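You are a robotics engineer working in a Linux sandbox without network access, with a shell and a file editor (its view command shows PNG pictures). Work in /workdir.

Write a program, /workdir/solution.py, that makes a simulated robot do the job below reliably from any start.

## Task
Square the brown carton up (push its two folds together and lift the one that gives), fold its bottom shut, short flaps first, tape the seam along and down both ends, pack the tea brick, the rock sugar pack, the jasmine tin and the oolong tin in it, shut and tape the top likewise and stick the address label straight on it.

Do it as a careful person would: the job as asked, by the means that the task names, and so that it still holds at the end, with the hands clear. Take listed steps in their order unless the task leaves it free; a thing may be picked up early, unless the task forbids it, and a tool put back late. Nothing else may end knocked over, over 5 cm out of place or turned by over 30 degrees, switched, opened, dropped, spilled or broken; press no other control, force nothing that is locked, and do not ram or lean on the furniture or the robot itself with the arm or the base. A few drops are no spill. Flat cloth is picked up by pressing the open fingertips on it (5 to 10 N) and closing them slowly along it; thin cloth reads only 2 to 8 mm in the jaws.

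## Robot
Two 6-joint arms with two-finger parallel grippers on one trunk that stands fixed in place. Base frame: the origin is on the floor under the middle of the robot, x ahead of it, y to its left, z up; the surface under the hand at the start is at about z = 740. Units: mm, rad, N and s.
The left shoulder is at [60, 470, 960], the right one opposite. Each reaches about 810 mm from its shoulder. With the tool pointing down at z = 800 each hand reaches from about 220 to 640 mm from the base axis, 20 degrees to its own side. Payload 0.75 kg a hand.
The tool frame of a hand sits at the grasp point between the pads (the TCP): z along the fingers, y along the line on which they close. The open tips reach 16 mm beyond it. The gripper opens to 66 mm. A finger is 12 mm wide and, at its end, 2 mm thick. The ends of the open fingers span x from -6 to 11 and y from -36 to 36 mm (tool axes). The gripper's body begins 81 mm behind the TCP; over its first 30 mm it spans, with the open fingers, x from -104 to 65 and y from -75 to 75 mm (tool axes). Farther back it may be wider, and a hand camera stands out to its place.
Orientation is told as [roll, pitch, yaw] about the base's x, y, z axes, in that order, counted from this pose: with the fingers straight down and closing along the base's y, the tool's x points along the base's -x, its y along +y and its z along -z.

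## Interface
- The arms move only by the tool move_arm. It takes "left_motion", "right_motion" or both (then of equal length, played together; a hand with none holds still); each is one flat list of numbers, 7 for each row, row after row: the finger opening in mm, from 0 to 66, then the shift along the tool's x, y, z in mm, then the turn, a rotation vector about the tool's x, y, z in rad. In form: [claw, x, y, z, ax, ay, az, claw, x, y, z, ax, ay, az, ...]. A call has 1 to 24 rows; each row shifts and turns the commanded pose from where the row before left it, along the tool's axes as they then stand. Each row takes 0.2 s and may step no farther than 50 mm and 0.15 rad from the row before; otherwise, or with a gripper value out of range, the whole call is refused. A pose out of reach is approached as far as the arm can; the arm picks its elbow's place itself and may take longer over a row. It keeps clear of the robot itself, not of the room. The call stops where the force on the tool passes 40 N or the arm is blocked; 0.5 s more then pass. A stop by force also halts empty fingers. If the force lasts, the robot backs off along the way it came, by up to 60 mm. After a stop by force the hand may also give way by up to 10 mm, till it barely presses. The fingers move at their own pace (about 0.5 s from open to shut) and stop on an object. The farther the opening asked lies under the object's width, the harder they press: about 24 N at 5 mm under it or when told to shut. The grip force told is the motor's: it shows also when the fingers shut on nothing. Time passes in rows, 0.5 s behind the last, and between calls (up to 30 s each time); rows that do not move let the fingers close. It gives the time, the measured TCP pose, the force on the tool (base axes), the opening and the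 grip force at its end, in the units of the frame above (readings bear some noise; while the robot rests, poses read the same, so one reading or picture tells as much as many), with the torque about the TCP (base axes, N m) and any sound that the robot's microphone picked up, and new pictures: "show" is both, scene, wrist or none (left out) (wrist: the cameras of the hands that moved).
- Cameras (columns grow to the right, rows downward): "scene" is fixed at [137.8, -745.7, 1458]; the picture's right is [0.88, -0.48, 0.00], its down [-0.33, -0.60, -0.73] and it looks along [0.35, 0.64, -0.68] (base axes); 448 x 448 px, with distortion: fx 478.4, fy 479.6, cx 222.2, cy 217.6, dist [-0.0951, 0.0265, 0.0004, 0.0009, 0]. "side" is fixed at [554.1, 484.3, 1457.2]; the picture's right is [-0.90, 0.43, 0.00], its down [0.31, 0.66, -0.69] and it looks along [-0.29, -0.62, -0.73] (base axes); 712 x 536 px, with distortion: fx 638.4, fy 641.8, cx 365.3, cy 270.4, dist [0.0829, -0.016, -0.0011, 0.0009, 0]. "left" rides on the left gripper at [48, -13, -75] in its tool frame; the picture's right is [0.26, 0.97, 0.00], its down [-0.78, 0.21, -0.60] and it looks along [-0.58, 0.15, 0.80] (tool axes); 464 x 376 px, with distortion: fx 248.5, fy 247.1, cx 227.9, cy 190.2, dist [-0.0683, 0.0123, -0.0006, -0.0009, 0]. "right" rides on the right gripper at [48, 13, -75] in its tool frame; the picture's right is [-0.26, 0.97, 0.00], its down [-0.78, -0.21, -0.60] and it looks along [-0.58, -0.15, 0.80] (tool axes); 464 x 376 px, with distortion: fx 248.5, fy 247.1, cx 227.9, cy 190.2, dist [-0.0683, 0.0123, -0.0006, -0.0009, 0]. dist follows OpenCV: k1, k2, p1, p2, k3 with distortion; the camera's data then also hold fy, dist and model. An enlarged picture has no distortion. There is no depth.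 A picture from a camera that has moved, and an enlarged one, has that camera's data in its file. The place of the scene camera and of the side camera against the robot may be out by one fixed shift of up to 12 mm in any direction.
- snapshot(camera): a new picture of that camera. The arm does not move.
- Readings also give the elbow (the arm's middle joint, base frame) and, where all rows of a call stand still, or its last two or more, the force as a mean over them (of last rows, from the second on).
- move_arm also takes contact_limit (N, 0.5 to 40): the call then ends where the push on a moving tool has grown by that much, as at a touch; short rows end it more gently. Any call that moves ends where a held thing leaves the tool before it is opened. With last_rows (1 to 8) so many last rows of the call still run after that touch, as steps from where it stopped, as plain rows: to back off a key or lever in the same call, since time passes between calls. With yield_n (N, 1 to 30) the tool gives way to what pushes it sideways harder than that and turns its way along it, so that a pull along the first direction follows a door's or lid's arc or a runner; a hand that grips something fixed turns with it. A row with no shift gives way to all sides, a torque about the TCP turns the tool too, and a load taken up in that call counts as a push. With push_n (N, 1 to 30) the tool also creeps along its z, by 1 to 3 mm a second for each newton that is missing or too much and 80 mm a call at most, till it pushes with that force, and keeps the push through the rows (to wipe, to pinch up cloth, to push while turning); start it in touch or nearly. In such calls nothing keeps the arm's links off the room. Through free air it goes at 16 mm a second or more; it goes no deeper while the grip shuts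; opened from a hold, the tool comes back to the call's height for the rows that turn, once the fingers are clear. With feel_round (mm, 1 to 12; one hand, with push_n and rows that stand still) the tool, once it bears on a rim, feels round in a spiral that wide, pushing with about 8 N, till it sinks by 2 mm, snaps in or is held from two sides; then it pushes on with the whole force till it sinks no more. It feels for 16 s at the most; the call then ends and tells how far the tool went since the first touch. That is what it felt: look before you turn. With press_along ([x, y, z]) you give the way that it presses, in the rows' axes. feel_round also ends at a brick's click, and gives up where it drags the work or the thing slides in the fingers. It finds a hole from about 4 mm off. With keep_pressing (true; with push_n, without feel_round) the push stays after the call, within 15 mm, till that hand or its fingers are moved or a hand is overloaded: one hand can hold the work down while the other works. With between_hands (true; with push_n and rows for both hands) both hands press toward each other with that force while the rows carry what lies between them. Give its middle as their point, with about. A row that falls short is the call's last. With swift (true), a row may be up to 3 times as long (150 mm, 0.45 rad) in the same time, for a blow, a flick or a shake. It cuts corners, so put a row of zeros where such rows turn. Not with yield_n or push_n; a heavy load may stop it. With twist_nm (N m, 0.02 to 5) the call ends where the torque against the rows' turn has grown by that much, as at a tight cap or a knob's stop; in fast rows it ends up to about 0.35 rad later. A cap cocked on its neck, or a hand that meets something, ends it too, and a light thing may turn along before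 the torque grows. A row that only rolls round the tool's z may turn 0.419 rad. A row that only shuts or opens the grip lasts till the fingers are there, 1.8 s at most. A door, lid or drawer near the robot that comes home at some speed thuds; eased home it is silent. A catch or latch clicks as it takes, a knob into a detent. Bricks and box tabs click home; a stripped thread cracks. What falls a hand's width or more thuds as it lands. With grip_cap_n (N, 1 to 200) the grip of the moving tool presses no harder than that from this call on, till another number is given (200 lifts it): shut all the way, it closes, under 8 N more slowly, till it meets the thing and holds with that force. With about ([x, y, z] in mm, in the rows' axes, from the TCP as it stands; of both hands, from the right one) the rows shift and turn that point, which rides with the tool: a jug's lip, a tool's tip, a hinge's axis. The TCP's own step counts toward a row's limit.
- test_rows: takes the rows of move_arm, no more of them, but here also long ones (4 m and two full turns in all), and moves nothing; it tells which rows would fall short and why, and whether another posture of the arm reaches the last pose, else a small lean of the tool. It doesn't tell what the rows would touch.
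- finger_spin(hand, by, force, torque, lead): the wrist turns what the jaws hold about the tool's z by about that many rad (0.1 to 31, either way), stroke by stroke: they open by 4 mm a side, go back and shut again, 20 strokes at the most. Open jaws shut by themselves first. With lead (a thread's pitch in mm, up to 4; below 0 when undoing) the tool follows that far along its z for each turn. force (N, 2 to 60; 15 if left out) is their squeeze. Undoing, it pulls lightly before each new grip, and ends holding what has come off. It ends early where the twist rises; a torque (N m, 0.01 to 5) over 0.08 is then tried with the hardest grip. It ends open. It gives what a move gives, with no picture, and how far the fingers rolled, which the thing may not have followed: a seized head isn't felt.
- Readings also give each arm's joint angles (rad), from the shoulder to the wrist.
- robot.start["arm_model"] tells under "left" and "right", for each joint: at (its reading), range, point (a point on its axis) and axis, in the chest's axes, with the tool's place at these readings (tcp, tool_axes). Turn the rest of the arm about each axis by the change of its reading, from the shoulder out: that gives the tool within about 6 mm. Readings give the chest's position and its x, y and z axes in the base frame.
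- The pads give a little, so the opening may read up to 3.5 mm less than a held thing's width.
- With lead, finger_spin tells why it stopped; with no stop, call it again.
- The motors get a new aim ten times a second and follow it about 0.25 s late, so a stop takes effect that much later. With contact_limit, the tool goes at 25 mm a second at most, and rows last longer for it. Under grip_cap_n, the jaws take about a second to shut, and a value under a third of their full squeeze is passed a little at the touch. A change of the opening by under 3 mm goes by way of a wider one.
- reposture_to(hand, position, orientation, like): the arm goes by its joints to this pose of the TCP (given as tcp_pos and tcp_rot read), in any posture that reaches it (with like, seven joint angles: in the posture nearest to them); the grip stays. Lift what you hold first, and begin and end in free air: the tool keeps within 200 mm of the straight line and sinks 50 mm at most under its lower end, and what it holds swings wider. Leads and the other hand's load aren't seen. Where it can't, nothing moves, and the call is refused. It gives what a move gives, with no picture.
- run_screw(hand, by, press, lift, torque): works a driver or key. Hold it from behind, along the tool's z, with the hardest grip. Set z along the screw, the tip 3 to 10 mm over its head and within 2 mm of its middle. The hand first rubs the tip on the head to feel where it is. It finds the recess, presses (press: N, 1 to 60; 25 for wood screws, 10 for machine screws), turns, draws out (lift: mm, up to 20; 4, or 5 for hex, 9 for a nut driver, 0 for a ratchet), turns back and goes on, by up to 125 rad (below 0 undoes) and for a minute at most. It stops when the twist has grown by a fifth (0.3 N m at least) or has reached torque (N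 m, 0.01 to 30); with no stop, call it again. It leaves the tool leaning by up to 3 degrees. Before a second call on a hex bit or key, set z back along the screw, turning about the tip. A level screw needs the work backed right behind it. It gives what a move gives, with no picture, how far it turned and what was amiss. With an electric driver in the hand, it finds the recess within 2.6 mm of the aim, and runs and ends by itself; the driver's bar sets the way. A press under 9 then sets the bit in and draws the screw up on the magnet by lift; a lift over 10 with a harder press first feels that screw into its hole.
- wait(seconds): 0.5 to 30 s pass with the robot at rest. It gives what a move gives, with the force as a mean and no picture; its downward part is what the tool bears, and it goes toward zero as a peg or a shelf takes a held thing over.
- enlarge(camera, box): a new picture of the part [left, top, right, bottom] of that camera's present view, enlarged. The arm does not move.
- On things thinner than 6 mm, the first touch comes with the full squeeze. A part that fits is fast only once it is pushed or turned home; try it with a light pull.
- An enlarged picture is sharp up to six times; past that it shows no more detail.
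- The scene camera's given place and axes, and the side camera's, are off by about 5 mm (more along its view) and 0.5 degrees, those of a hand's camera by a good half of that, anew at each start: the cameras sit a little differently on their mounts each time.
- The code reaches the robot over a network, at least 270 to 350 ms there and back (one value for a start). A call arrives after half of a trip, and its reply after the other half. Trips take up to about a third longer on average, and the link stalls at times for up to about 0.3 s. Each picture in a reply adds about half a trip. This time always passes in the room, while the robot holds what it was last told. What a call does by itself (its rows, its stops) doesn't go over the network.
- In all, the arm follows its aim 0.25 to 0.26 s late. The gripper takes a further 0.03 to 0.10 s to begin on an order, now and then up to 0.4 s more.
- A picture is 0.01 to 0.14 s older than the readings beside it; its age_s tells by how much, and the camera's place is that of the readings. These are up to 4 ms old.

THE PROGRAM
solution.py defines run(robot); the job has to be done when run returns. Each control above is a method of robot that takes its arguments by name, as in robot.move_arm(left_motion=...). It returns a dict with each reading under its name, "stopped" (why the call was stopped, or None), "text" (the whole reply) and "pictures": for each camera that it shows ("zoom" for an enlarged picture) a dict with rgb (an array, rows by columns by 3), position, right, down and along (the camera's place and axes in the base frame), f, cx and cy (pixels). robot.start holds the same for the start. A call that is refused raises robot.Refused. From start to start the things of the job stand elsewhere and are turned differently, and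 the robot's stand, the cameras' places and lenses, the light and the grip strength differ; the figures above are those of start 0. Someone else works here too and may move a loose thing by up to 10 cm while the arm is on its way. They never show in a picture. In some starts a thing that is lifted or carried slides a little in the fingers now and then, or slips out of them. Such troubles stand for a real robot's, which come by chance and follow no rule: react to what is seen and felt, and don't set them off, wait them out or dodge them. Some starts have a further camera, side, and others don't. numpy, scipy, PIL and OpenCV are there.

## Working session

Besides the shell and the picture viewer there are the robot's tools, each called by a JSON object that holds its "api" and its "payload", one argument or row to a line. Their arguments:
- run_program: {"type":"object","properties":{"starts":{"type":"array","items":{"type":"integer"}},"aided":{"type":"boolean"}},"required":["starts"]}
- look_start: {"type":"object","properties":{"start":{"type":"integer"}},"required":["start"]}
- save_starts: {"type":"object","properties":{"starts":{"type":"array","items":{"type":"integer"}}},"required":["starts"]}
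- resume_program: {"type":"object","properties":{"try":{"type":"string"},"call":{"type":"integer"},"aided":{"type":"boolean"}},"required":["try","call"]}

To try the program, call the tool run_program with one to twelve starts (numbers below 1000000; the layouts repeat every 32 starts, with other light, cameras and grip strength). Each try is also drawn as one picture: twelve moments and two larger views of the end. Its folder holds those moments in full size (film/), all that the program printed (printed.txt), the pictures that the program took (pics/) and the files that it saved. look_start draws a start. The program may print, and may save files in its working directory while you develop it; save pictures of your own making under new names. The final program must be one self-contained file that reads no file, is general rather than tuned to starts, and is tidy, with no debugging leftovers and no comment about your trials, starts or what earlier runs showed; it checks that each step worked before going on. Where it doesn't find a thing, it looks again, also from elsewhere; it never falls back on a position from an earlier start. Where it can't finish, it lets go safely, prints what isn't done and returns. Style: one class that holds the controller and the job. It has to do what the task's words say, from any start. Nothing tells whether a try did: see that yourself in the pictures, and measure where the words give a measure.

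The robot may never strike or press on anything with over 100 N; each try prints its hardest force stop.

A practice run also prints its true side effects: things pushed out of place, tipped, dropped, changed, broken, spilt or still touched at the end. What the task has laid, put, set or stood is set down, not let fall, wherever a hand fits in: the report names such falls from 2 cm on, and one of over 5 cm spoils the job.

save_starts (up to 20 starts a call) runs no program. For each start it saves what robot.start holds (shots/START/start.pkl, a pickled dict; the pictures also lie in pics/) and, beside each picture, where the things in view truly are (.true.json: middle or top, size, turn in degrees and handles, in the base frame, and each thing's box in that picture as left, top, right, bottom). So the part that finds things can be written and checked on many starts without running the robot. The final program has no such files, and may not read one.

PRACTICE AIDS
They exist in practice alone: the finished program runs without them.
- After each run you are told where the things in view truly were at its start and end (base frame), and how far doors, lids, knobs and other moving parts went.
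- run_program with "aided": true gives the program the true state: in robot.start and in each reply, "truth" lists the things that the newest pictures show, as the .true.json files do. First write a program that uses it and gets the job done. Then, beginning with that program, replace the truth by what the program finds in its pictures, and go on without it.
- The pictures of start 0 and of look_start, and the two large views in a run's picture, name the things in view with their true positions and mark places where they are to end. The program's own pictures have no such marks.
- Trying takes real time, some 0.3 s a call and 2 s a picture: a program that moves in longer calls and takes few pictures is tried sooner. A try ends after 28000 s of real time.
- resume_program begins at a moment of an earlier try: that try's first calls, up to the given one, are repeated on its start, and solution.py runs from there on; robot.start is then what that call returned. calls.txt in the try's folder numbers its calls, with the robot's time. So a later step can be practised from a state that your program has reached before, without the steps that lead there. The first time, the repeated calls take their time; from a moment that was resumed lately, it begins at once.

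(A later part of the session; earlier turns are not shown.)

View /workdir/tmp/o.png

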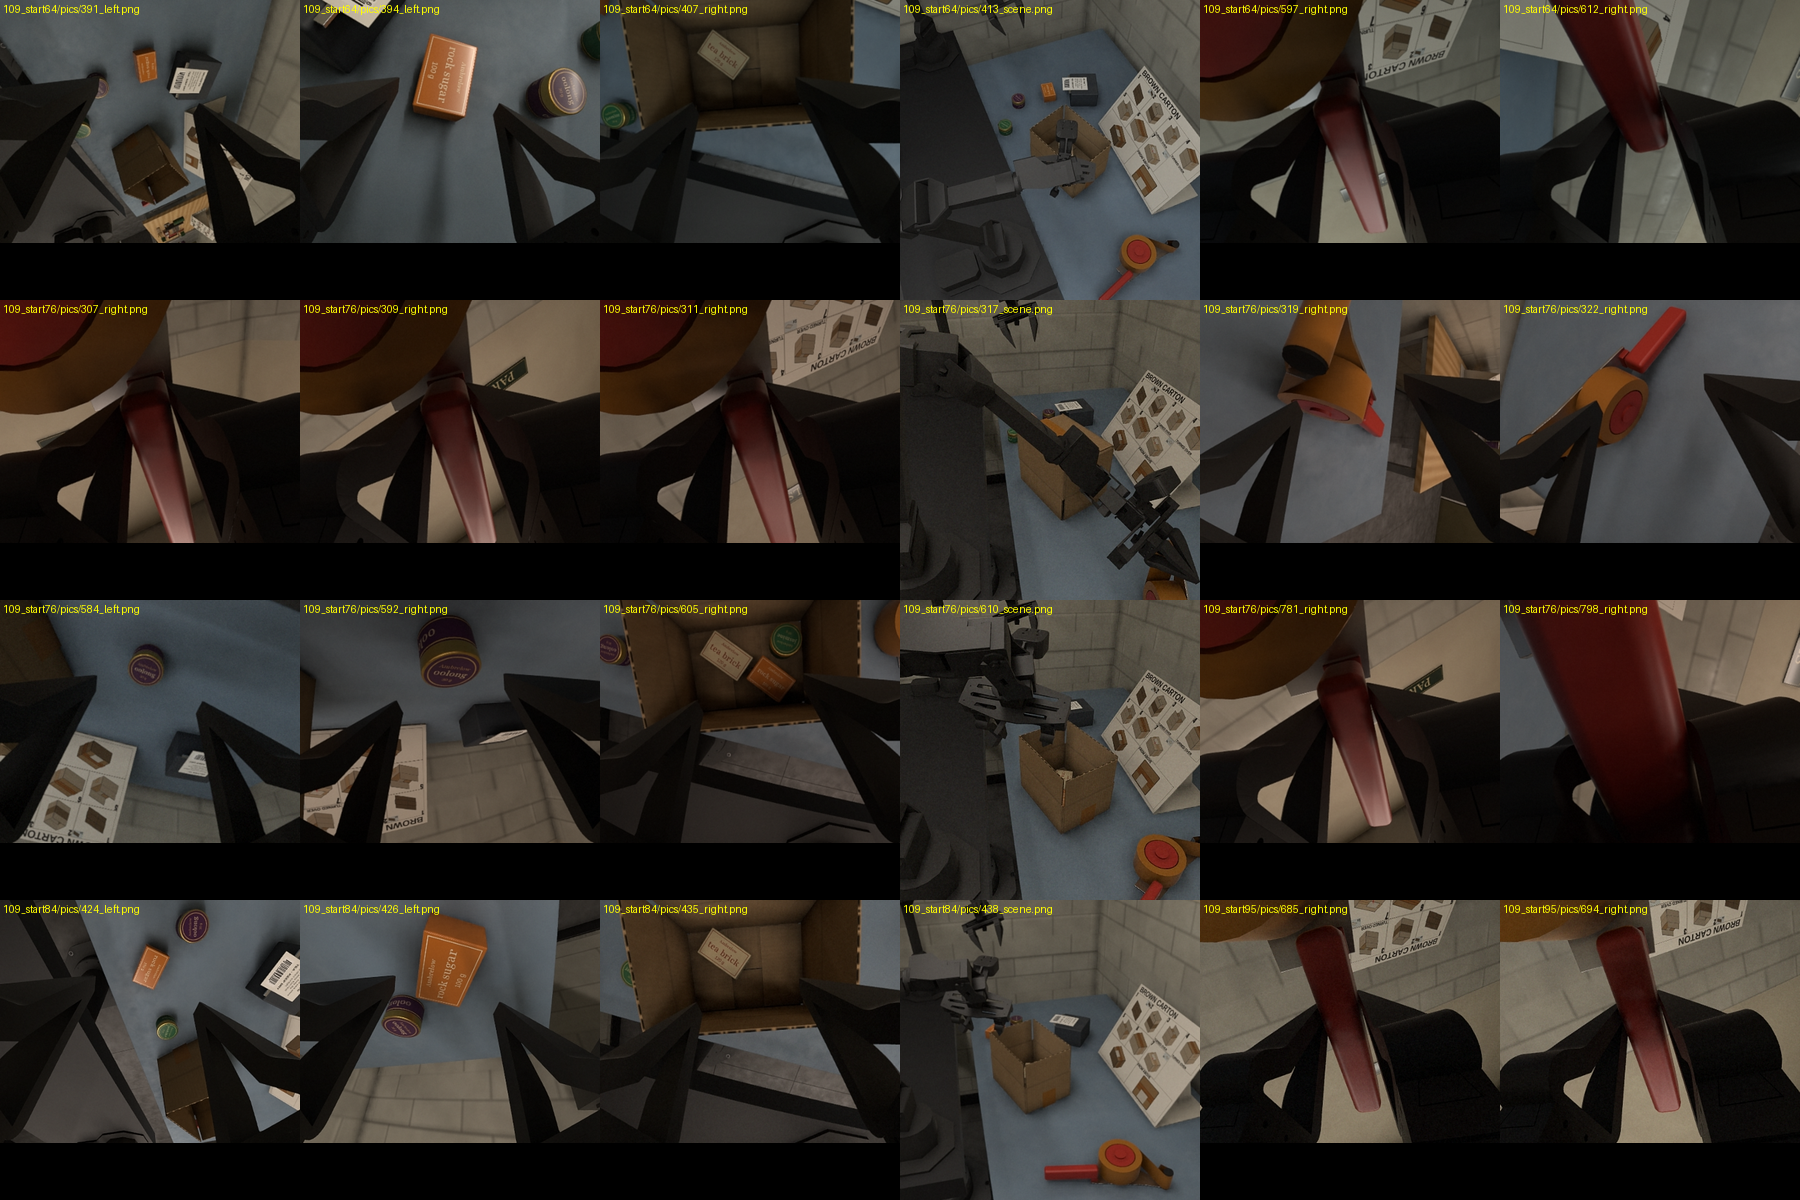

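```bash
cd /workdir && sed -n 1,60p src/a_base.py; cat src/y_run.py; echo ......; grep -v '# DEV$' src/d_square.py; grep -n -i "start [0-9]\|trial\|run [0-9]\|debug\|TODO\|truth\|open(\|pickle" solution.py; grep -n "print(" solution.py; wc -l solution.py
```

```text
"""Makes up a carton, packs it, tapes it and labels it with two arms.

The cameras and the arms are first calibrated against each other on the flat carton. Every later step fits a model of
the thing that it handles to new pictures, acts, and checks the outcome. Lengths are in mm, joint angles in rad and
all other angles in degrees.
"""
from contextlib import contextmanager, suppress
from functools import partial
from itertools import product
from types import SimpleNamespace

import cv2
import numpy as np
from scipy.optimize import least_squares
from scipy.sparse.csgraph import dijkstra
from scipy.spatial.distance import cdist
from scipy.spatial.transform import Rotation

X, Y, Z = np.eye(3)
TABLE = 740.0
HANDS = ('left', 'right')
OTHER = {'left': 'right', 'right': 'left'}


class Trouble(Exception):
    """A step did not go as it should."""


# ---------------------------------------------------------------------------------------------------------- geometry

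def unit(v):
    return np.asarray(v, float) / np.linalg.norm(v)


def sin(degrees):
    return np.sin(np.radians(degrees))


def cos(degrees):
    return np.cos(np.radians(degrees))


def heading(degrees):
    return np.array([cos(degrees), sin(degrees), 0.0])


def bearing(v):
    return np.degrees(np.arctan2(v[1], v[0]))


def wrap(angle, period=360.0):
    return (angle + period / 2) % period - period / 2


def rotation(vector):
    return Rotation.from_rotvec(vector).as_matrix()


def rotation_vector(matrix):
    return Rotation.from_matrix(matrix).as_rotvec()


def run(robot):
    Packer(robot).do_job()
......

    # --------------------------------------------------------------------------------------------------- squaring

    def see_flat(self):
        self.park()
        self.note_flat(find_flat(self.snap(*HANDS, 'scene'), self.places['carton']))
        return self.places['carton']

    def fold_poses(self, place):
        """Poses with the shut fingertips at the folds: two of the left hand at the one that stays, with its tips
        turned thin and turned broad, and one of the right hand at the one that gives."""
        stays, gives = placed(X * -190, place), placed(X * 190, place)
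        return (by_tip(stays + Z, lean(place[2], 28, -90)), by_tip(stays + Z * 3, lean(place[2], 29, 180)),
                by_tip(gives + Z * 4, lean(place[2] + 180, 22, 180), TIP_EDGE))

    def flat_goal(self, place):
        """Where the flat carton leaves room for both hands and for its own opening."""
        rim = np.vstack([ring(190, 130, 8), grid((-145, -130, 8), (145, 130, 8), (4, 2, 1))])
        walls = [grid((-190 - up, -130, up), (0, 130, 0), (1, 9, 1)) for up in np.linspace(0, 115, 5)]
        poses = self.fold_poses((0, 0, 0))
        hands = [position - Z * TABLE + hand_points(0) @ axes.T + X * away
                 for (position, axes), away in zip(poses, (-10, -10, 15))]
        goals = np.vstack([place, grid((340, -330, -102), (440, -180, -72), (6, 16, 6))])
        room = self.free_around(swept(np.vstack([rim, *walls, *hands]), goals))
        change = goals - place
        change[:, 2] = wrap(change[:, 2])
        way = np.min([self.free_around(swept(rim, place + change * t)) for t in (0.2, 0.4, 0.6, 0.8)], 0)
        support = swept(grid((-200, -50, 0), (200, 50, 0)), goals)[..., 0].min(1) - self.edge
        wrists = swept([backed(poses[0], HAND_LENGTH)[0] - Z * TABLE], goals)[:, 0] - self.arms['left'].shift
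        reach = UPPER_ARM + FOREARM - np.linalg.norm(wrists - SHOULDER['left'], axis=1)
        scores = np.minimum.reduce([room, way + 10, support + 5, reach - 12, np.full(len(goals), 16)])
        scores -= np.linalg.norm((goals - FLAT_PLACE) * (0.1, 0.06, 0.35), axis=1)
        scores[0] += 5
        return goals[scores.argmax()]

    def dragging_ways(self, stops):
        """Poses in which the shut fingertips of each hand follow a spot of the flat carton through those places.

        The fingers stand steeply, as they slip on the card otherwise.
        """
        def way(hand, spots):
            def plan(points, swing, tilt):
                return [by_tip(point, lean(bearing(points[2] - SHOULDER[hand]) + swing, tilt)) for point in points]

            return self.choose(hand, plan, spots, (0, 20, -20, 40, -40), (25, 35, 15), enough=12, gap=0,
                               ignore=('table', 'carton', OTHER[hand]))

        tracks = np.swapaxes(swept(np.vstack([ring(150, 85, 9), ring(110, 40, 9)]), stops), 0, 1)
        left = way('left', tracks[np.linalg.norm(tracks - SHOULDER['left'], axis=2).max(1).argsort()[:16]])
        opposite = 1.5 * placed(np.zeros(3), stops[0]) - 0.5 * left[0][0]
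        tracks = tracks[np.linalg.norm(tracks[:, 0] - left[0][0], axis=1) > 190]
        return {'left': left, 'right': way('right', tracks[np.linalg.norm(tracks[:, 0] - opposite, axis=1).argsort()])}

    def slide_flat(self):
        """Slides the flat carton under two fingertips to where it can be opened."""
        share = 1.0
        for _ in range(5):
            place = self.see_flat()
            change = way_to(place, self.flat_goal(place))
            if not apart(place, place + change, 8, 3):
                return
            stops = place + np.linspace(0, min(share, 45 / (abs(change[2]) + 1)), 5)[:, None] * change
            try:
                ways, share = self.dragging_ways(stops), 1.0
            except Trouble:
                share /= 2
                continue
            for hand, way in ways.items():
                self.travel(hand, shifted(way[0], Z * 30), 0)
            self.settle(*HANDS, within=4)
            self.move({hand: [(*way[0], Z * -6)] for hand, way in ways.items()}, step=12)
            drag = {hand: unit(way[-1][0] - way[0][0]) * 1.5 - Z * 6 for hand, way in ways.items()}
            self.move({hand: [(*pose, drag[hand]) for pose in way[1:]] for hand, way in ways.items()}, step=12)
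            self.move({hand: [(*shifted(way[-1], Z * 70), Z * 0)] for hand, way in ways.items()})
            self.note_flat(stops[-1])
        self.see_flat()

    def touch_down(self, hand, pose, force):
        """Lowers a hand to a pose on the table, and tells by how much the table is higher than was thought."""
        self.go(hand, (*shifted(pose, -Z * 3), -Z * force), step=8)
        higher = self.pose(hand)[0][2] - pose[0][2]
        if higher > 4:
            raise Trouble(f'the {hand} fingertips came down on something')
        return higher

    def check_fold(self, lag):
        """The right fingertips must have the fold against them, neither holding them back nor letting them run on."""
        if np.linalg.norm(self.pose('right')[0] - self.aim('right')[0]) > lag:
            away = heading(self.places['carton'][2]) * 15
            self.move({hand: [(*self.pose(hand), Z * 0), shifted(self.pose(hand), away * side + Z * 8),
                              shifted(self.pose(hand), away * side * 2 + Z * 70)]
                       for hand, side in (('left', -1), ('right', 1))}, step=10)
            raise Trouble('the fold did not come up')

    def open_tube(self, height):
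        """Pushes the flat carton's folds together and lifts the one that gives, on past upright as card springs back.

        The fold only gives if the right fingertips, that high above the table, meet it between its two layers.
        """
        toward = -heading(self.places['carton'][2])
        place = self.places['carton'] + toward * 8
        left, broad, right = self.fold_poses(place)
        left, right = shifted(left, toward * 2), shifted(right, -toward * 22)
        self.travel('left', shifted(left, Z * 45), 0)
        self.travel('right', shifted(right, Z * 45), 0)
        self.move({'left': [shifted(left, Z * 14)], 'right': [shifted(right, Z * 14)]}, step=15)
        self.settle(*HANDS, within=2.5)
        self.touch_down('left', left, 6)
        right = shifted(right, Z * (self.touch_down('right', right, 12) + height))
        self.go('right', (*right, Z * 0), step=8)
        self.settle('right', within=1)
        left, right = shifted(left, -Z * 3), shifted(right, toward * 22)
        self.go('right', (*right, toward * 3), step=5)
        self.move({'left': [(*left, -Z * 6 - toward * 12)], 'right': [(*right, toward * 15)]}, step=5)
        hinge = placed(X * 30 + Z * 3, place) + toward * 4

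        def arc(angle, push, down=0.0, radius=160.0):
            point = hinge + radius * (Z * sin(angle) - toward * cos(angle))
            return *by_tip(point, right[1], TIP_EDGE), toward * push - Z * down

        self.go('right', shifted(right, Z * 22), step=3)
        self.check_fold(20)
        self.move({'left': [(*left, -Z * 6 - toward * 3)], 'right': [arc(25, 7)]}, step=5)
        self.go('right', arc(40, 6, 1), step=6)
        self.check_fold(17)
        left = shifted(broad, toward * 8 - Z * 3)
        self.move({'left': [left], 'right': [arc(50, 6, 3)]}, step=16)
        self.go('right', arc(60, 6, 6), arc(72, 6, 11), arc(84, 5, 18), step=8)
        self.check_fold(16)
        self.move({'left': [(*shifted(left, toward * 8 + Z * 12), Z * 0), shifted(left, toward * 35 + Z * 60),
                            shifted(left, toward * 110 + Z * 150), shifted(left, toward * 170 + Z * 200)],
                   'right': [arc(87, 4, 19), arc(93, 2, 18), arc(99, 0, 15), arc(105, 0, 12)]}, step=25)
        self.go('right', arc(115, 0, 9), arc(125, 0, 7), arc(134, 0, 7), step=8)
        self.robot.wait(seconds=10)
        self.go('right', arc(125, 0, 4), arc(110, 0, 3), arc(98, 0, 2), arc(90, 0, 0, 166), step=6)
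        self.go('right', arc(84, 0, 0, 180), arc(78, 0, 0, 215), step=10)
        self.note_carton(np.r_[placed(X * -80, place)[:2], place[2] + 180], lying=True, shear=5, flaps=[0] * 4)
        try:
            self.attempt(self.see_carton, tries=2)
        except Trouble:
            self.note_flat(place)
            raise

    def square_up(self):
        heights = iter((6.7, 5.3, 8, 6.7, 4, 9.3))

        def once():
            self.slide_flat()
            self.open_tube(next(heights))

        self.attempt(once, tries=6)

    def work_place(self):
        """Where the carton is best shut, taped and turned over: within reach of both arms and clear of the things."""
        body = np.vstack([ring(120, 90, 20), ring(120, 135, 60), grid((120, -90, 70), (190, 90, 70), (2, 5, 1))])
        best, low, high = WORK_PLACES[self.carton.sealed]
        goals = grid((*low, best[2]), (*high, best[2]), (7, 11, 1))
        support = swept(ring(113, 83, 0), goals)[..., 0].min(1) - self.edge
        scores = np.minimum.reduce([self.free_around(swept(body, goals)), support + 25, np.full(len(goals), 25)])
        return goals[(scores - np.linalg.norm(goals - best, axis=1) * 0.2).argmax()]

    def stand_up(self):
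        """Takes the carton by its far long flap (the upper one while it lies) and stands it at the work place."""
        self.see_carton()
        carton, start, goal = self.carton, self.places['carton'], self.work_place()
        far, change, self.homes['carton'] = self.middle_height(), way_to(start, goal), goal

        def plan(along, skew, roll):
            poses = []
            for t, lift in ((0, 0), (0.02, 8), (0.2, 14), (0.4, 12), (0.6, 10), (0.8, 10), (1, 10)):
                tilt, shear = 90 * (1 - t) * carton.lying, carton.shear * (1 - t)
                height = far * cos(tilt) + (HALF_WIDE * cos(shear) + 1.5) * sin(tilt) + lift
                pinched = along - HALF_WIDE * sin(shear), -HALF_WIDE * cos(shear), HINGE_LONG + FLAP - 15
                point = turn(X, -tilt) @ pinched
                axes = turn(X, -tilt * 8 / 9) @ turn(Y, skew) @ DOWN @ turn(Z, roll)
                poses.append((placed(point + Z * height, start + change * t), turn(Z, start[2] + change[2] * t) @ axes))
            return [backed(poses[0], 50)] + poses + [shifted(poses[-1], Z * 42)]

        way = self.choose('right', plan, (0, 25, 50), (0, -15, 15, -30, 30), (0, 180), gap=50, ignore=('carton',))
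        self.travel('right', way[0], 50)
        self.settle('right')
        self.go('right', way[1], step=20)
        if not 1 < self.grip('right', 0) < 7:
            self.grip('right', 50)
            self.go('right', way[0])
            raise Trouble('the flap was missed')
        self.go('right', *way[2:-1], step=18)
        self.settle('right', within=3)
        self.go('right', (*shifted(way[-2], -Z * 10), -Z * 2), step=6)
        self.note_carton(goal, lying=False, shear=0.0)
        if not carton.sealed:
            push = [self.on_carton((HALF_LONG + off, 55, far + 25), lean(180, 33)) for off in (62, -12, 40)]
            self.travel('left', push[0][:2], 0)
            self.go('left', push[1], step=8)
            self.go('left', push[2], step=8)
        self.grip('right', 40)
        self.go('right', (*way[-1], Z * 0))
1019:                print(f'Once more, as {trouble}.')
1957:                print('Once more, as the tape broke off.')
2225:            print(f'The {name} was set into the carton, but does not show there, nor on the table.')
2368:                print(f'Giving up, as {trouble}. Not done: {", ".join(name for name, _ in steps[k:])}.')
2370:        print('The carton is packed, taped and labelled.')
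2374 solution.py
```

{"api": "run_program", "payload": {
  "starts": [68,70,74,75,79,81,83,85,87,97,118,99]
}}

```text
start 68: the program ran to its end; ended at 1439 s after 714 calls; force stops 0; side effects: none; picture: runs/110_start68/film.png
truly, at the start (base frame, mm): brown carton middle [489.0, -121.0, 742.0], turned -101.0 degrees; tea brick middle [353.0, 30.0, 753.0], turned 17.0 degrees; brown carton inside top [445.0, -113.0, 823.0], turned -101.0 degrees; rock sugar pack middle [385.0, 131.0, 758.0], turned 15.0 degrees; jasmine tin middle [569.0, 210.0, 760.0], turned -175.0 degrees; oolong tin middle [355.0, 274.0, 760.0], turned -142.0 degrees; address label middle [640.0, 66.0, 815.0], turned -88.0 degrees; brown carton front bottom flap middle [399.0, -104.0, 742.0], turned to 0.0 degrees (shut 90.0, open 0.0); brown carton left bottom flap middle [408.0, -75.0, 748.0], turned to 0.0 degrees (shut 90.0, open 0.0); brown carton back bottom flap middle [370.0, -262.0, 751.0], turned to 0.0 degrees (shut 90.0, open 0.0); brown carton right bottom flap middle [368.0, -292.0, 745.0], turned to -0.0 degrees (shut 90.0, open 0.0); brown carton left wall middle [494.0, -91.0, 748.0], turned to 2.0 degrees (shut 90.0, open 0.0); brown carton back wall middle [460.0, -278.0, 751.0], turned to 178.0 degrees (shut 90.0, open 0.0); brown carton right wall middle [454.0, -308.0, 745.0], turned to 2.0 degrees (shut 90.0, open 0.0); brown carton left top flap middle [580.0, -107.0, 748.0], turned to 0.0 degrees (shut 90.0, open 0.0); brown carton front top flap middle [579.0, -138.0, 742.0], turned to 0.0 degrees (shut 90.0, open 0.0)
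truly, at the end (base frame, mm): brown carton middle [475.0, -173.0, 792.0], turned -70.0 degrees; address label middle [439.0, -187.0, 845.0], turned -160.0 degrees; brown carton right top flap middle [422.0, -268.0, 839.0], turned to 90.0 degrees (shut 90.0, open 0.0); brown carton back top flap middle [359.0, -215.0, 843.0], turned to 90.0 degrees (shut 90.0, open 0.0); brown carton back wall middle [321.0, -229.0, 792.0], turned to 90.2 degrees (shut 90.0, open 0.0); brown carton right wall middle [436.0, -307.0, 792.0], turned to 89.8 degrees (shut 90.0, open 0.0); brown carton front top flap middle [437.0, -187.0, 843.0], turned to 90.3 degrees (shut 90.0, open 0.0); brown carton left top flap middle [374.0, -134.0, 839.0], turned to 90.0 degrees (shut 90.0, open 0.0); red tape gun middle [487.0, -496.0, 769.0], turned 8.0 degrees; brown carton left wall middle [360.0, -96.0, 792.0], turned to 89.8 degrees (shut 90.0, open 0.0)
truly, parts that move: brown carton front bottom flap turns from 90 (shut) to 0 (open) degrees: 0 at the start, -3.7 to 90.3 on the way, 90 at the end; brown carton left bottom flap turns from 90 (shut) to 0 (open) degrees: 0 at the start, 0 to 107.7 on the way, 89.7 at the end; brown carton back bottom flap turns from 90 (shut) to 0 (open) degrees: 0 at the start, -3 to 90.3 on the way, 90 at the end; brown carton right bottom flap turns from 90 (shut) to 0 (open) degrees: -0 at the start, -0 to 106 on the way, 89.7 at the end; brown carton left wall turns from 90 (shut) to 0 (open) degrees: 2 at the start, 2 to 135 on the way, 89.8 at the end; brown carton back wall turns from 90 (shut) to 0 (open) degrees: 178 at the start, 45 to 178 on the way, 90.2 at the end; brown carton right wall turns from 90 (shut) to 0 (open) degrees: 2 at the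 start, 2 to 135 on the way, 89.8 at the end; brown carton left top flap turns from 90 (shut) to 0 (open) degrees: 0 at the start, 0 to 118.1 on the way, 90 at the end
Once more, as the arm stopped: stopped in row 4 (left hand): the held thing left the tool; the commanded pose is now the measured one.
The carton is packed, taped and labelled.

start 70: the program ran to its end; ended at 1701 s after 808 calls; force stops 0; side effects: none; picture: runs/110_start70/film.png
truly, at the start (base frame, mm): brown carton middle [470.0, -190.0, 742.0], turned -90.0 degrees; tea brick middle [483.0, 78.0, 753.0], turned -19.0 degrees; brown carton inside top [425.0, -190.0, 823.0], turned -90.0 degrees; rock sugar pack middle [505.0, 182.0, 758.0], turned 134.0 degrees; jasmine tin middle [384.0, 47.0, 760.0], turned -167.0 degrees; oolong tin middle [351.0, 136.0, 760.0], turned 47.0 degrees; address label middle [633.0, 60.0, 815.0], turned -90.0 degrees; brown carton left bottom flap middle [383.0, -160.0, 748.0], turned to 0.0 degrees (shut 90.0, open 0.0); brown carton front bottom flap middle [379.0, -190.0, 742.0], turned to 0.0 degrees (shut 90.0, open 0.0); brown carton left wall middle [470.0, -160.0, 748.0], turned to 2.0 degrees (shut 90.0, open 0.0); brown carton back bottom flap middle [379.0, -350.0, 751.0], turned to 0.0 degrees (shut 90.0, open 0.0); label feeder middle [666.0, 60.0, 777.0], turned -90.0 degrees; brown carton right bottom flap middle [383.0, -380.0, 745.0], turned to -0.0 degrees (shut 90.0, open 0.0); brown carton back wall middle [470.0, -350.0, 751.0], turned to 178.0 degrees (shut 90.0, open 0.0); brown carton left top flap middle [557.0, -160.0, 748.0], turned to 0.0 degrees (shut 90.0, open 0.0); brown carton front top flap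 middle [561.0, -190.0, 742.0], turned to 0.0 degrees (shut 90.0, open 0.0)
truly, at the end (base frame, mm): brown carton middle [482.0, -184.0, 792.0], turned -71.0 degrees; address label middle [444.0, -199.0, 845.0], turned -161.0 degrees; brown carton back top flap middle [366.0, -224.0, 843.0], turned to 89.7 degrees (shut 90.0, open 0.0); brown carton right top flap middle [428.0, -278.0, 839.0], turned to 89.9 degrees (shut 90.0, open 0.0); brown carton back wall middle [328.0, -237.0, 792.0], turned to 90.1 degrees (shut 90.0, open 0.0); brown carton right wall middle [441.0, -317.0, 792.0], turned to 89.9 degrees (shut 90.0, open 0.0); brown carton front top flap middle [444.0, -197.0, 843.0], turned to 90.2 degrees (shut 90.0, open 0.0); brown carton left top flap middle [382.0, -143.0, 839.0], turned to 89.9 degrees (shut 90.0, open 0.0); brown carton left wall middle [369.0, -105.0, 792.0], turned to 89.9 degrees (shut 90.0, open 0.0); red tape gun middle [499.0, -595.0, 769.0], turned 9.0 degrees
truly, parts that move: brown carton left bottom flap turns from 90 (shut) to 0 (open) degrees: 0 at the start, 0 to 114 on the way, 89.7 at the end; brown carton front bottom flap turns from 90 (shut) to 0 (open) degrees: 0 at the start, 0 to 90.3 on the way, 90 at the end; brown carton left wall turns from 90 (shut) to 0 (open) degrees: 2 at the start, 2 to 135 on the way, 89.9 at the end; brown carton back bottom flap turns from 90 (shut) to 0 (open) degrees: 0 at the start, -3.4 to 90.3 on the way, 90 at the end; brown carton right bottom flap turns from 90 (shut) to 0 (open) degrees: -0 at the start, -0 to 102.8 on the way, 89.7 at the end; brown carton back wall turns from 90 (shut) to 0 (open) degrees: 178 at the start, 45 to 178 on the way, 90.1 at the end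; brown carton left top flap turns from 90 (shut) to 0 (open) degrees: 0 at the start, 0 to 117.5 on the way, 89.9 at the end; brown carton front top flap turns from 90 (shut) to 0 (open) degrees: 0 at the start, -2.3 to 90.3 on the way, 90.2 at the end
Once more, as the fold did not come up.
Once more, as the fold did not come up.
Once more, as the fold did not come up.
The carton is packed, taped and labelled.

start 74: the program ran to its end; ended at 1486 s after 694 calls; force stops 0; side effects: none; picture: runs/110_start74/film.png
truly, at the start (base frame, mm): brown carton middle [329.0, -176.0, 742.0], turned -82.0 degrees; tea brick middle [452.0, 102.0, 753.0], turned -82.0 degrees; brown carton inside top [285.0, -183.0, 823.0], turned -82.0 degrees; rock sugar pack middle [323.0, 239.0, 758.0], turned -155.0 degrees; jasmine tin middle [337.0, 111.0, 760.0], turned -50.0 degrees; oolong tin middle [432.0, 274.0, 760.0], turned 175.0 degrees; address label middle [639.0, 60.0, 815.0], turned -67.0 degrees; brown carton left bottom flap middle [239.0, -159.0, 748.0], turned to 0.0 degrees (shut 90.0, open 0.0); brown carton left wall middle [325.0, -146.0, 748.0], turned to 2.0 degrees (shut 90.0, open 0.0); brown carton front bottom flap middle [239.0, -189.0, 742.0], turned to 0.0 degrees (shut 90.0, open 0.0); brown carton left top flap middle [412.0, -134.0, 748.0], turned to 0.0 degrees (shut 90.0, open 0.0); brown carton front top flap middle [420.0, -163.0, 742.0], turned to 0.0 degrees (shut 90.0, open 0.0); brown carton back bottom flap middle [261.0, -347.0, 751.0], turned to 0.0 degrees (shut 90.0, open 0.0); brown carton back wall middle [352.0, -335.0, 751.0], turned to 178.0 degrees (shut 90.0, open 0.0); brown carton right bottom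 flap middle [270.0, -377.0, 745.0], turned to -0.0 degrees (shut 90.0, open 0.0); brown carton right wall middle [356.0, -365.0, 745.0], turned to 2.0 degrees (shut 90.0, open 0.0)
truly, at the end (base frame, mm): brown carton middle [479.0, -183.0, 792.0], turned -70.0 degrees; address label middle [436.0, -198.0, 845.0], turned -159.0 degrees; brown carton back top flap middle [364.0, -224.0, 843.0], turned to 89.9 degrees (shut 90.0, open 0.0); brown carton right top flap middle [426.0, -278.0, 839.0], turned to 89.9 degrees (shut 90.0, open 0.0); brown carton back wall middle [325.0, -238.0, 792.0], turned to 90.1 degrees (shut 90.0, open 0.0); brown carton right wall middle [440.0, -316.0, 792.0], turned to 89.9 degrees (shut 90.0, open 0.0); brown carton front top flap middle [441.0, -197.0, 843.0], turned to 90.2 degrees (shut 90.0, open 0.0); red tape gun middle [422.0, -507.0, 769.0], turned 5.0 degrees; brown carton left top flap middle [379.0, -143.0, 839.0], turned to 89.9 degrees (shut 90.0, open 0.0); brown carton left wall middle [365.0, -105.0, 792.0], turned to 89.9 degrees (shut 90.0, open 0.0)
truly, parts that move: brown carton left bottom flap turns from 90 (shut) to 0 (open) degrees: 0 at the start, 0 to 111.1 on the way, 89.7 at the end; brown carton left wall turns from 90 (shut) to 0 (open) degrees: 2 at the start, 2 to 135 on the way, 89.9 at the end; brown carton front bottom flap turns from 90 (shut) to 0 (open) degrees: 0 at the start, -3.2 to 90.3 on the way, 90 at the end; brown carton left top flap turns from 90 (shut) to 0 (open) degrees: 0 at the start, 0 to 112.2 on the way, 89.9 at the end; brown carton front top flap turns from 90 (shut) to 0 (open) degrees: 0 at the start, -2.1 to 90.3 on the way, 90.2 at the end; brown carton back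 bottom flap turns from 90 (shut) to 0 (open) degrees: 0 at the start, -2.5 to 90.3 on the way, 90 at the end; brown carton back wall turns from 90 (shut) to 0 (open) degrees: 178 at the start, 45 to 178 on the way, 90.1 at the end; brown carton right bottom flap turns from 90 (shut) to 0 (open) degrees: -0 at the start, -0 to 105.7 on the way, 89.7 at the end
The carton is packed, taped and labelled.

start 75: the program ran to its end; ended at 1701 s after 798 calls; force stops 0; side effects: none; picture: runs/110_start75/film.png
truly, at the start (base frame, mm): brown carton middle [423.0, -149.0, 742.0], turned -83.0 degrees; tea brick middle [452.0, 99.0, 753.0], turned -3.0 degrees; brown carton inside top [378.0, -155.0, 823.0], turned -83.0 degrees; rock sugar pack middle [312.0, 19.0, 758.0], turned 30.0 degrees; jasmine tin middle [305.0, 114.0, 760.0], turned 83.0 degrees; oolong tin middle [347.0, 218.0, 760.0], turned -131.0 degrees; address label middle [539.0, 222.0, 815.0], turned -69.0 degrees; brown carton left bottom flap middle [332.0, -130.0, 748.0], turned to 0.0 degrees (shut 90.0, open 0.0); brown carton front bottom flap middle [332.0, -160.0, 742.0], turned to 0.0 degrees (shut 90.0, open 0.0); brown carton left wall middle [419.0, -119.0, 748.0], turned to 2.0 degrees (shut 90.0, open 0.0); brown carton back bottom flap middle [351.0, -319.0, 751.0], turned to 0.0 degrees (shut 90.0, open 0.0); label feeder middle [570.0, 233.0, 777.0], turned -69.0 degrees; brown carton back wall middle [442.0, -308.0, 751.0], turned to 178.0 degrees (shut 90.0, open 0.0); brown carton right bottom flap middle [359.0, -348.0, 745.0], turned to -0.0 degrees (shut 90.0, open 0.0); brown carton left top flap middle [506.0, -109.0, 748.0], turned to 0.0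 degrees (shut 90.0, open 0.0); brown carton front top flap middle [513.0, -138.0, 742.0], turned to 0.0 degrees (shut 90.0, open 0.0)
truly, at the end (base frame, mm): brown carton middle [482.0, -182.0, 792.0], turned -71.0 degrees; address label middle [439.0, -200.0, 845.0], turned -161.0 degrees; brown carton back top flap middle [366.0, -222.0, 843.0], turned to 90.0 degrees (shut 90.0, open 0.0); brown carton right top flap middle [428.0, -276.0, 839.0], turned to 90.0 degrees (shut 90.0, open 0.0); brown carton back wall middle [327.0, -236.0, 792.0], turned to 90.1 degrees (shut 90.0, open 0.0); brown carton right wall middle [442.0, -314.0, 792.0], turned to 89.9 degrees (shut 90.0, open 0.0); brown carton front top flap middle [443.0, -195.0, 843.0], turned to 90.3 degrees (shut 90.0, open 0.0); brown carton left top flap middle [381.0, -142.0, 839.0], turned to 90.0 degrees (shut 90.0, open 0.0); brown carton left wall middle [367.0, -103.0, 792.0], turned to 89.9 degrees (shut 90.0, open 0.0); label feeder middle [570.0, 233.0, 777.0], turned -69.0 degrees; red tape gun middle [458.0, -578.0, 769.0], turned -5.0 degrees
truly, parts that move: brown carton left bottom flap turns from 90 (shut) to 0 (open) degrees: 0 at the start, 0 to 115.9 on the way, 89.7 at the end; brown carton front bottom flap turns from 90 (shut) to 0 (open) degrees: 0 at the start, -3.8 to 90.3 on the way, 90 at the end; brown carton left wall turns from 90 (shut) to 0 (open) degrees: 2 at the start, 2 to 135 on the way, 89.9 at the end; brown carton back bottom flap turns from 90 (shut) to 0 (open) degrees: 0 at the start, -4.7 to 90.3 on the way, 90 at the end; brown carton back wall turns from 90 (shut) to 0 (open) degrees: 178 at the start, 45 to 178 on the way, 90.1 at the end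; brown carton right bottom flap turns from 90 (shut) to 0 (open) degrees: -0 at the start, -0 to 106.6 on the way, 89.7 at the end; brown carton left top flap turns from 90 (shut) to 0 (open) degrees: 0 at the start, 0 to 120.8 on the way, 90 at the end; brown carton front top flap turns from 90 (shut) to 0 (open) degrees: 0 at the start, -2.1 to 90.3 on the way, 90.3 at the end
Once more, as the rock sugar pack was missed.
Once more, as the arm stopped: stopped in row 4 (left hand): the held thing left the tool; the commanded pose is now the measured one.
Once more, as the tape broke off.
The carton is packed, taped and labelled.

start 79: the program ran to its end; ended at 1529 s after 720 calls; force stops 0; side effects: none; picture: runs/110_start79/film.png
truly, at the start (base frame, mm): brown carton middle [420.0, -140.0, 742.0], turned -90.0 degrees; tea brick middle [515.0, 237.0, 753.0], turned 79.0 degrees; brown carton inside top [375.0, -140.0, 823.0], turned -90.0 degrees; rock sugar pack middle [400.0, 146.0, 758.0], turned -27.0 degrees; jasmine tin middle [307.0, 41.0, 760.0], turned 6.0 degrees; oolong tin middle [393.0, 234.0, 760.0], turned 179.0 degrees; address label middle [583.0, 110.0, 815.0], turned -90.0 degrees; brown carton left bottom flap middle [333.0, -110.0, 748.0], turned to 0.0 degrees (shut 90.0, open 0.0); brown carton front bottom flap middle [329.0, -140.0, 742.0], turned to 0.0 degrees (shut 90.0, open 0.0); label feeder middle [616.0, 110.0, 777.0], turned -90.0 degrees; brown carton left wall middle [420.0, -110.0, 748.0], turned to 2.0 degrees (shut 90.0, open 0.0); brown carton back bottom flap middle [329.0, -300.0, 751.0], turned to 0.0 degrees (shut 90.0, open 0.0); brown carton left top flap middle [507.0, -110.0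, 748.0], turned to 0.0 degrees (shut 90.0, open 0.0); brown carton back wall middle [420.0, -300.0, 751.0], turned to 178.0 degrees (shut 90.0, open 0.0); brown carton front top flap middle [511.0, -140.0, 742.0], turned to 0.0 degrees (shut 90.0, open 0.0); brown carton back top flap middle [511.0, -300.0, 751.0], turned to 0.0 degrees (shut 90.0, open 0.0)
truly, at the end (base frame, mm): brown carton middle [479.0, -178.0, 792.0], turned -70.0 degrees; address label middle [443.0, -195.0, 845.0], turned -159.0 degrees; brown carton back top flap middle [364.0, -221.0, 843.0], turned to 90.0 degrees (shut 90.0, open 0.0); brown carton right top flap middle [427.0, -274.0, 839.0], turned to 90.0 degrees (shut 90.0, open 0.0); brown carton back wall middle [326.0, -236.0, 792.0], turned to 90.2 degrees (shut 90.0, open 0.0); brown carton right wall middle [441.0, -312.0, 792.0], turned to 89.8 degrees (shut 90.0, open 0.0); brown carton front top flap middle [441.0, -192.0, 843.0], turned to 90.2 degrees (shut 90.0, open 0.0); brown carton left top flap middle [378.0, -140.0, 839.0], turned to 90.0 degrees (shut 90.0, open 0.0); red tape gun middle [446.0, -537.0, 769.0], turned 11.0 degrees; brown carton left wall middle [363.0, -102.0, 792.0], turned to 89.8 degrees (shut 90.0, open 0.0); label feeder middle [616.0, 110.0, 777.0], turned -90.0 degrees
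truly, parts that move: brown carton left bottom flap turns from 90 (shut) to 0 (open) degrees: 0 at the start, 0 to 117.4 on the way, 89.7 at the end; brown carton front bottom flap turns from 90 (shut) to 0 (open) degrees: 0 at the start, 0 to 90.3 on the way, 90 at the end; brown carton left wall turns from 90 (shut) to 0 (open) degrees: 2 at the start, 2 to 135 on the way, 89.8 at the end; brown carton back bottom flap turns from 90 (shut) to 0 (open) degrees: 0 at the start, -2.5 to 90.3 on the way, 90 at the end; brown carton left top flap turns from 90 (shut) to 0 (open) degrees: 0 at the start, 0 to 119.2 on the way, 90 at the end; brown carton back wall turns from 90 (shut) to 0 (open) degrees: 178 at the start, 45 to 178 on the way, 90.2 at the end; brown carton front top flap turns from 90 (shut) to 0 (open) degrees: 0 at the start, -2.1 to 90.3 on the way, 90.2 at the end; brown carton back top flap turns from 90 (shut) to 0 (open) degrees: 0 at the start, 0 to 90.3 on the way, 90 at the end
Once more, as the arm stopped: stopped in row 1 (right hand): the held thing left the tool; the commanded pose is now the measured one.
Once more, as the arm stopped: stopped in row 16 (right hand): the held thing left the tool; the commanded pose is now the measured one.
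The carton is packed, taped and labelled.

start 81: the program ran to its end; ended at 1582 s after 752 calls; force stops 0; side effects: none; picture: runs/110_start81/film.png
truly, at the start (base frame, mm): brown carton middle [420.0, -158.0, 742.0], turned -90.0 degrees; tea brick middle [618.0, -106.0, 753.0], turned -179.0 degrees; brown carton inside top [375.0, -158.0, 823.0], turned -90.0 degrees; rock sugar pack middle [492.0, 159.0, 758.0], turned -133.0 degrees; jasmine tin middle [327.0, 5.0, 760.0], turned 39.0 degrees; oolong tin middle [386.0, 195.0, 760.0], turned -13.0 degrees; address label middle [633.0, 60.0, 815.0], turned -90.0 degrees; brown carton back wall middle [419.0, -318.0, 751.0], turned to 178.0 degrees (shut 90.0, open 0.0); brown carton right wall middle [419.0, -348.0, 745.0], turned to 2.0 degrees (shut 90.0, open 0.0); brown carton back top flap middle [510.0, -318.0, 751.0], turned to 0.0 degrees (shut 90.0, open 0.0); brown carton back bottom flap middle [328.0, -318.0, 751.0], turned to 0.0 degrees (shut 90.0, open 0.0); brown carton right top flap middle [506.0, -348.0, 745.0], turned to -0.0 degrees (shut 90.0, open 0.0); brown carton right bottom flap middle [332.0, -348.0, 745.0], turned to -0.0 degrees (shut 90.0, open 0.0); brown carton left wall middle [420.0, -128.0, 748.0], turned to 2.0 degrees (shut 90.0, open 0.0); brown carton front top flap middle [511.0, -158.0, 742.0], turned to 0.0 degrees (shut 90.0, open 0.0); brown carton front bottom flap middle [328.0, -158.0, 742.0], turned to 0.0 degrees (shut 90.0, open 0.0)
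truly, at the end (base frame, mm): brown carton middle [481.0, -179.0, 792.0], turned -71.0 degrees; address label middle [443.0, -194.0, 845.0], turned -160.0 degrees; brown carton back top flap middle [365.0, -221.0, 843.0], turned to 89.9 degrees (shut 90.0, open 0.0); brown carton right top flap middle [427.0, -274.0, 839.0], turned to 89.8 degrees (shut 90.0, open 0.0); brown carton back wall middle [327.0, -234.0, 792.0], turned to 90.9 degrees (shut 90.0, open 0.0); brown carton right wall middle [440.0, -312.0, 792.0], turned to 89.1 degrees (shut 90.0, open 0.0); brown carton front top flap middle [442.0, -192.0, 843.0], turned to 90.1 degrees (shut 90.0, open 0.0); brown carton left top flap middle [381.0, -139.0, 839.0], turned to 89.8 degrees (shut 90.0, open 0.0); brown carton left wall middle [367.0, -101.0, 792.0], turned to 89.1 degrees (shut 90.0, open 0.0); red tape gun middle [499.0, -596.0, 769.0], turned 9.0 degrees
truly, parts that move: brown carton back wall turns from 90 (shut) to 0 (open) degrees: 178 at the start, 45 to 178 on the way, 90.9 at the end; brown carton right wall turns from 90 (shut) to 0 (open) degrees: 2 at the start, 2 to 135 on the way, 89.1 at the end; brown carton back top flap turns from 90 (shut) to 0 (open) degrees: 0 at the start, -1 to 90.3 on the way, 89.9 at the end; brown carton back bottom flap turns from 90 (shut) to 0 (open) degrees: 0 at the start, -4.2 to 90.3 on the way, 90 at the end; brown carton right top flap turns from 90 (shut) to 0 (open) degrees: -0 at the start, -0 to 103.5 on the way, 89.8 at the end; brown carton right bottom flap turns from 90 (shut) to 0 (open) degrees: -0 at the start, -0 to 108.7 on the way, 89.7 at the end; brown carton left wall turns from 90 (shut) to 0 (open) degrees: 2 at the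 start, 2 to 135 on the way, 89.1 at the end; brown carton front top flap turns from 90 (shut) to 0 (open) degrees: 0 at the start, -2.2 to 90.3 on the way, 90.1 at the end
The carton is packed, taped and labelled.

start 83: the program ran to its end; ended at 1470 s after 678 calls; force stops 0; side effects: none; picture: runs/110_start83/film.png
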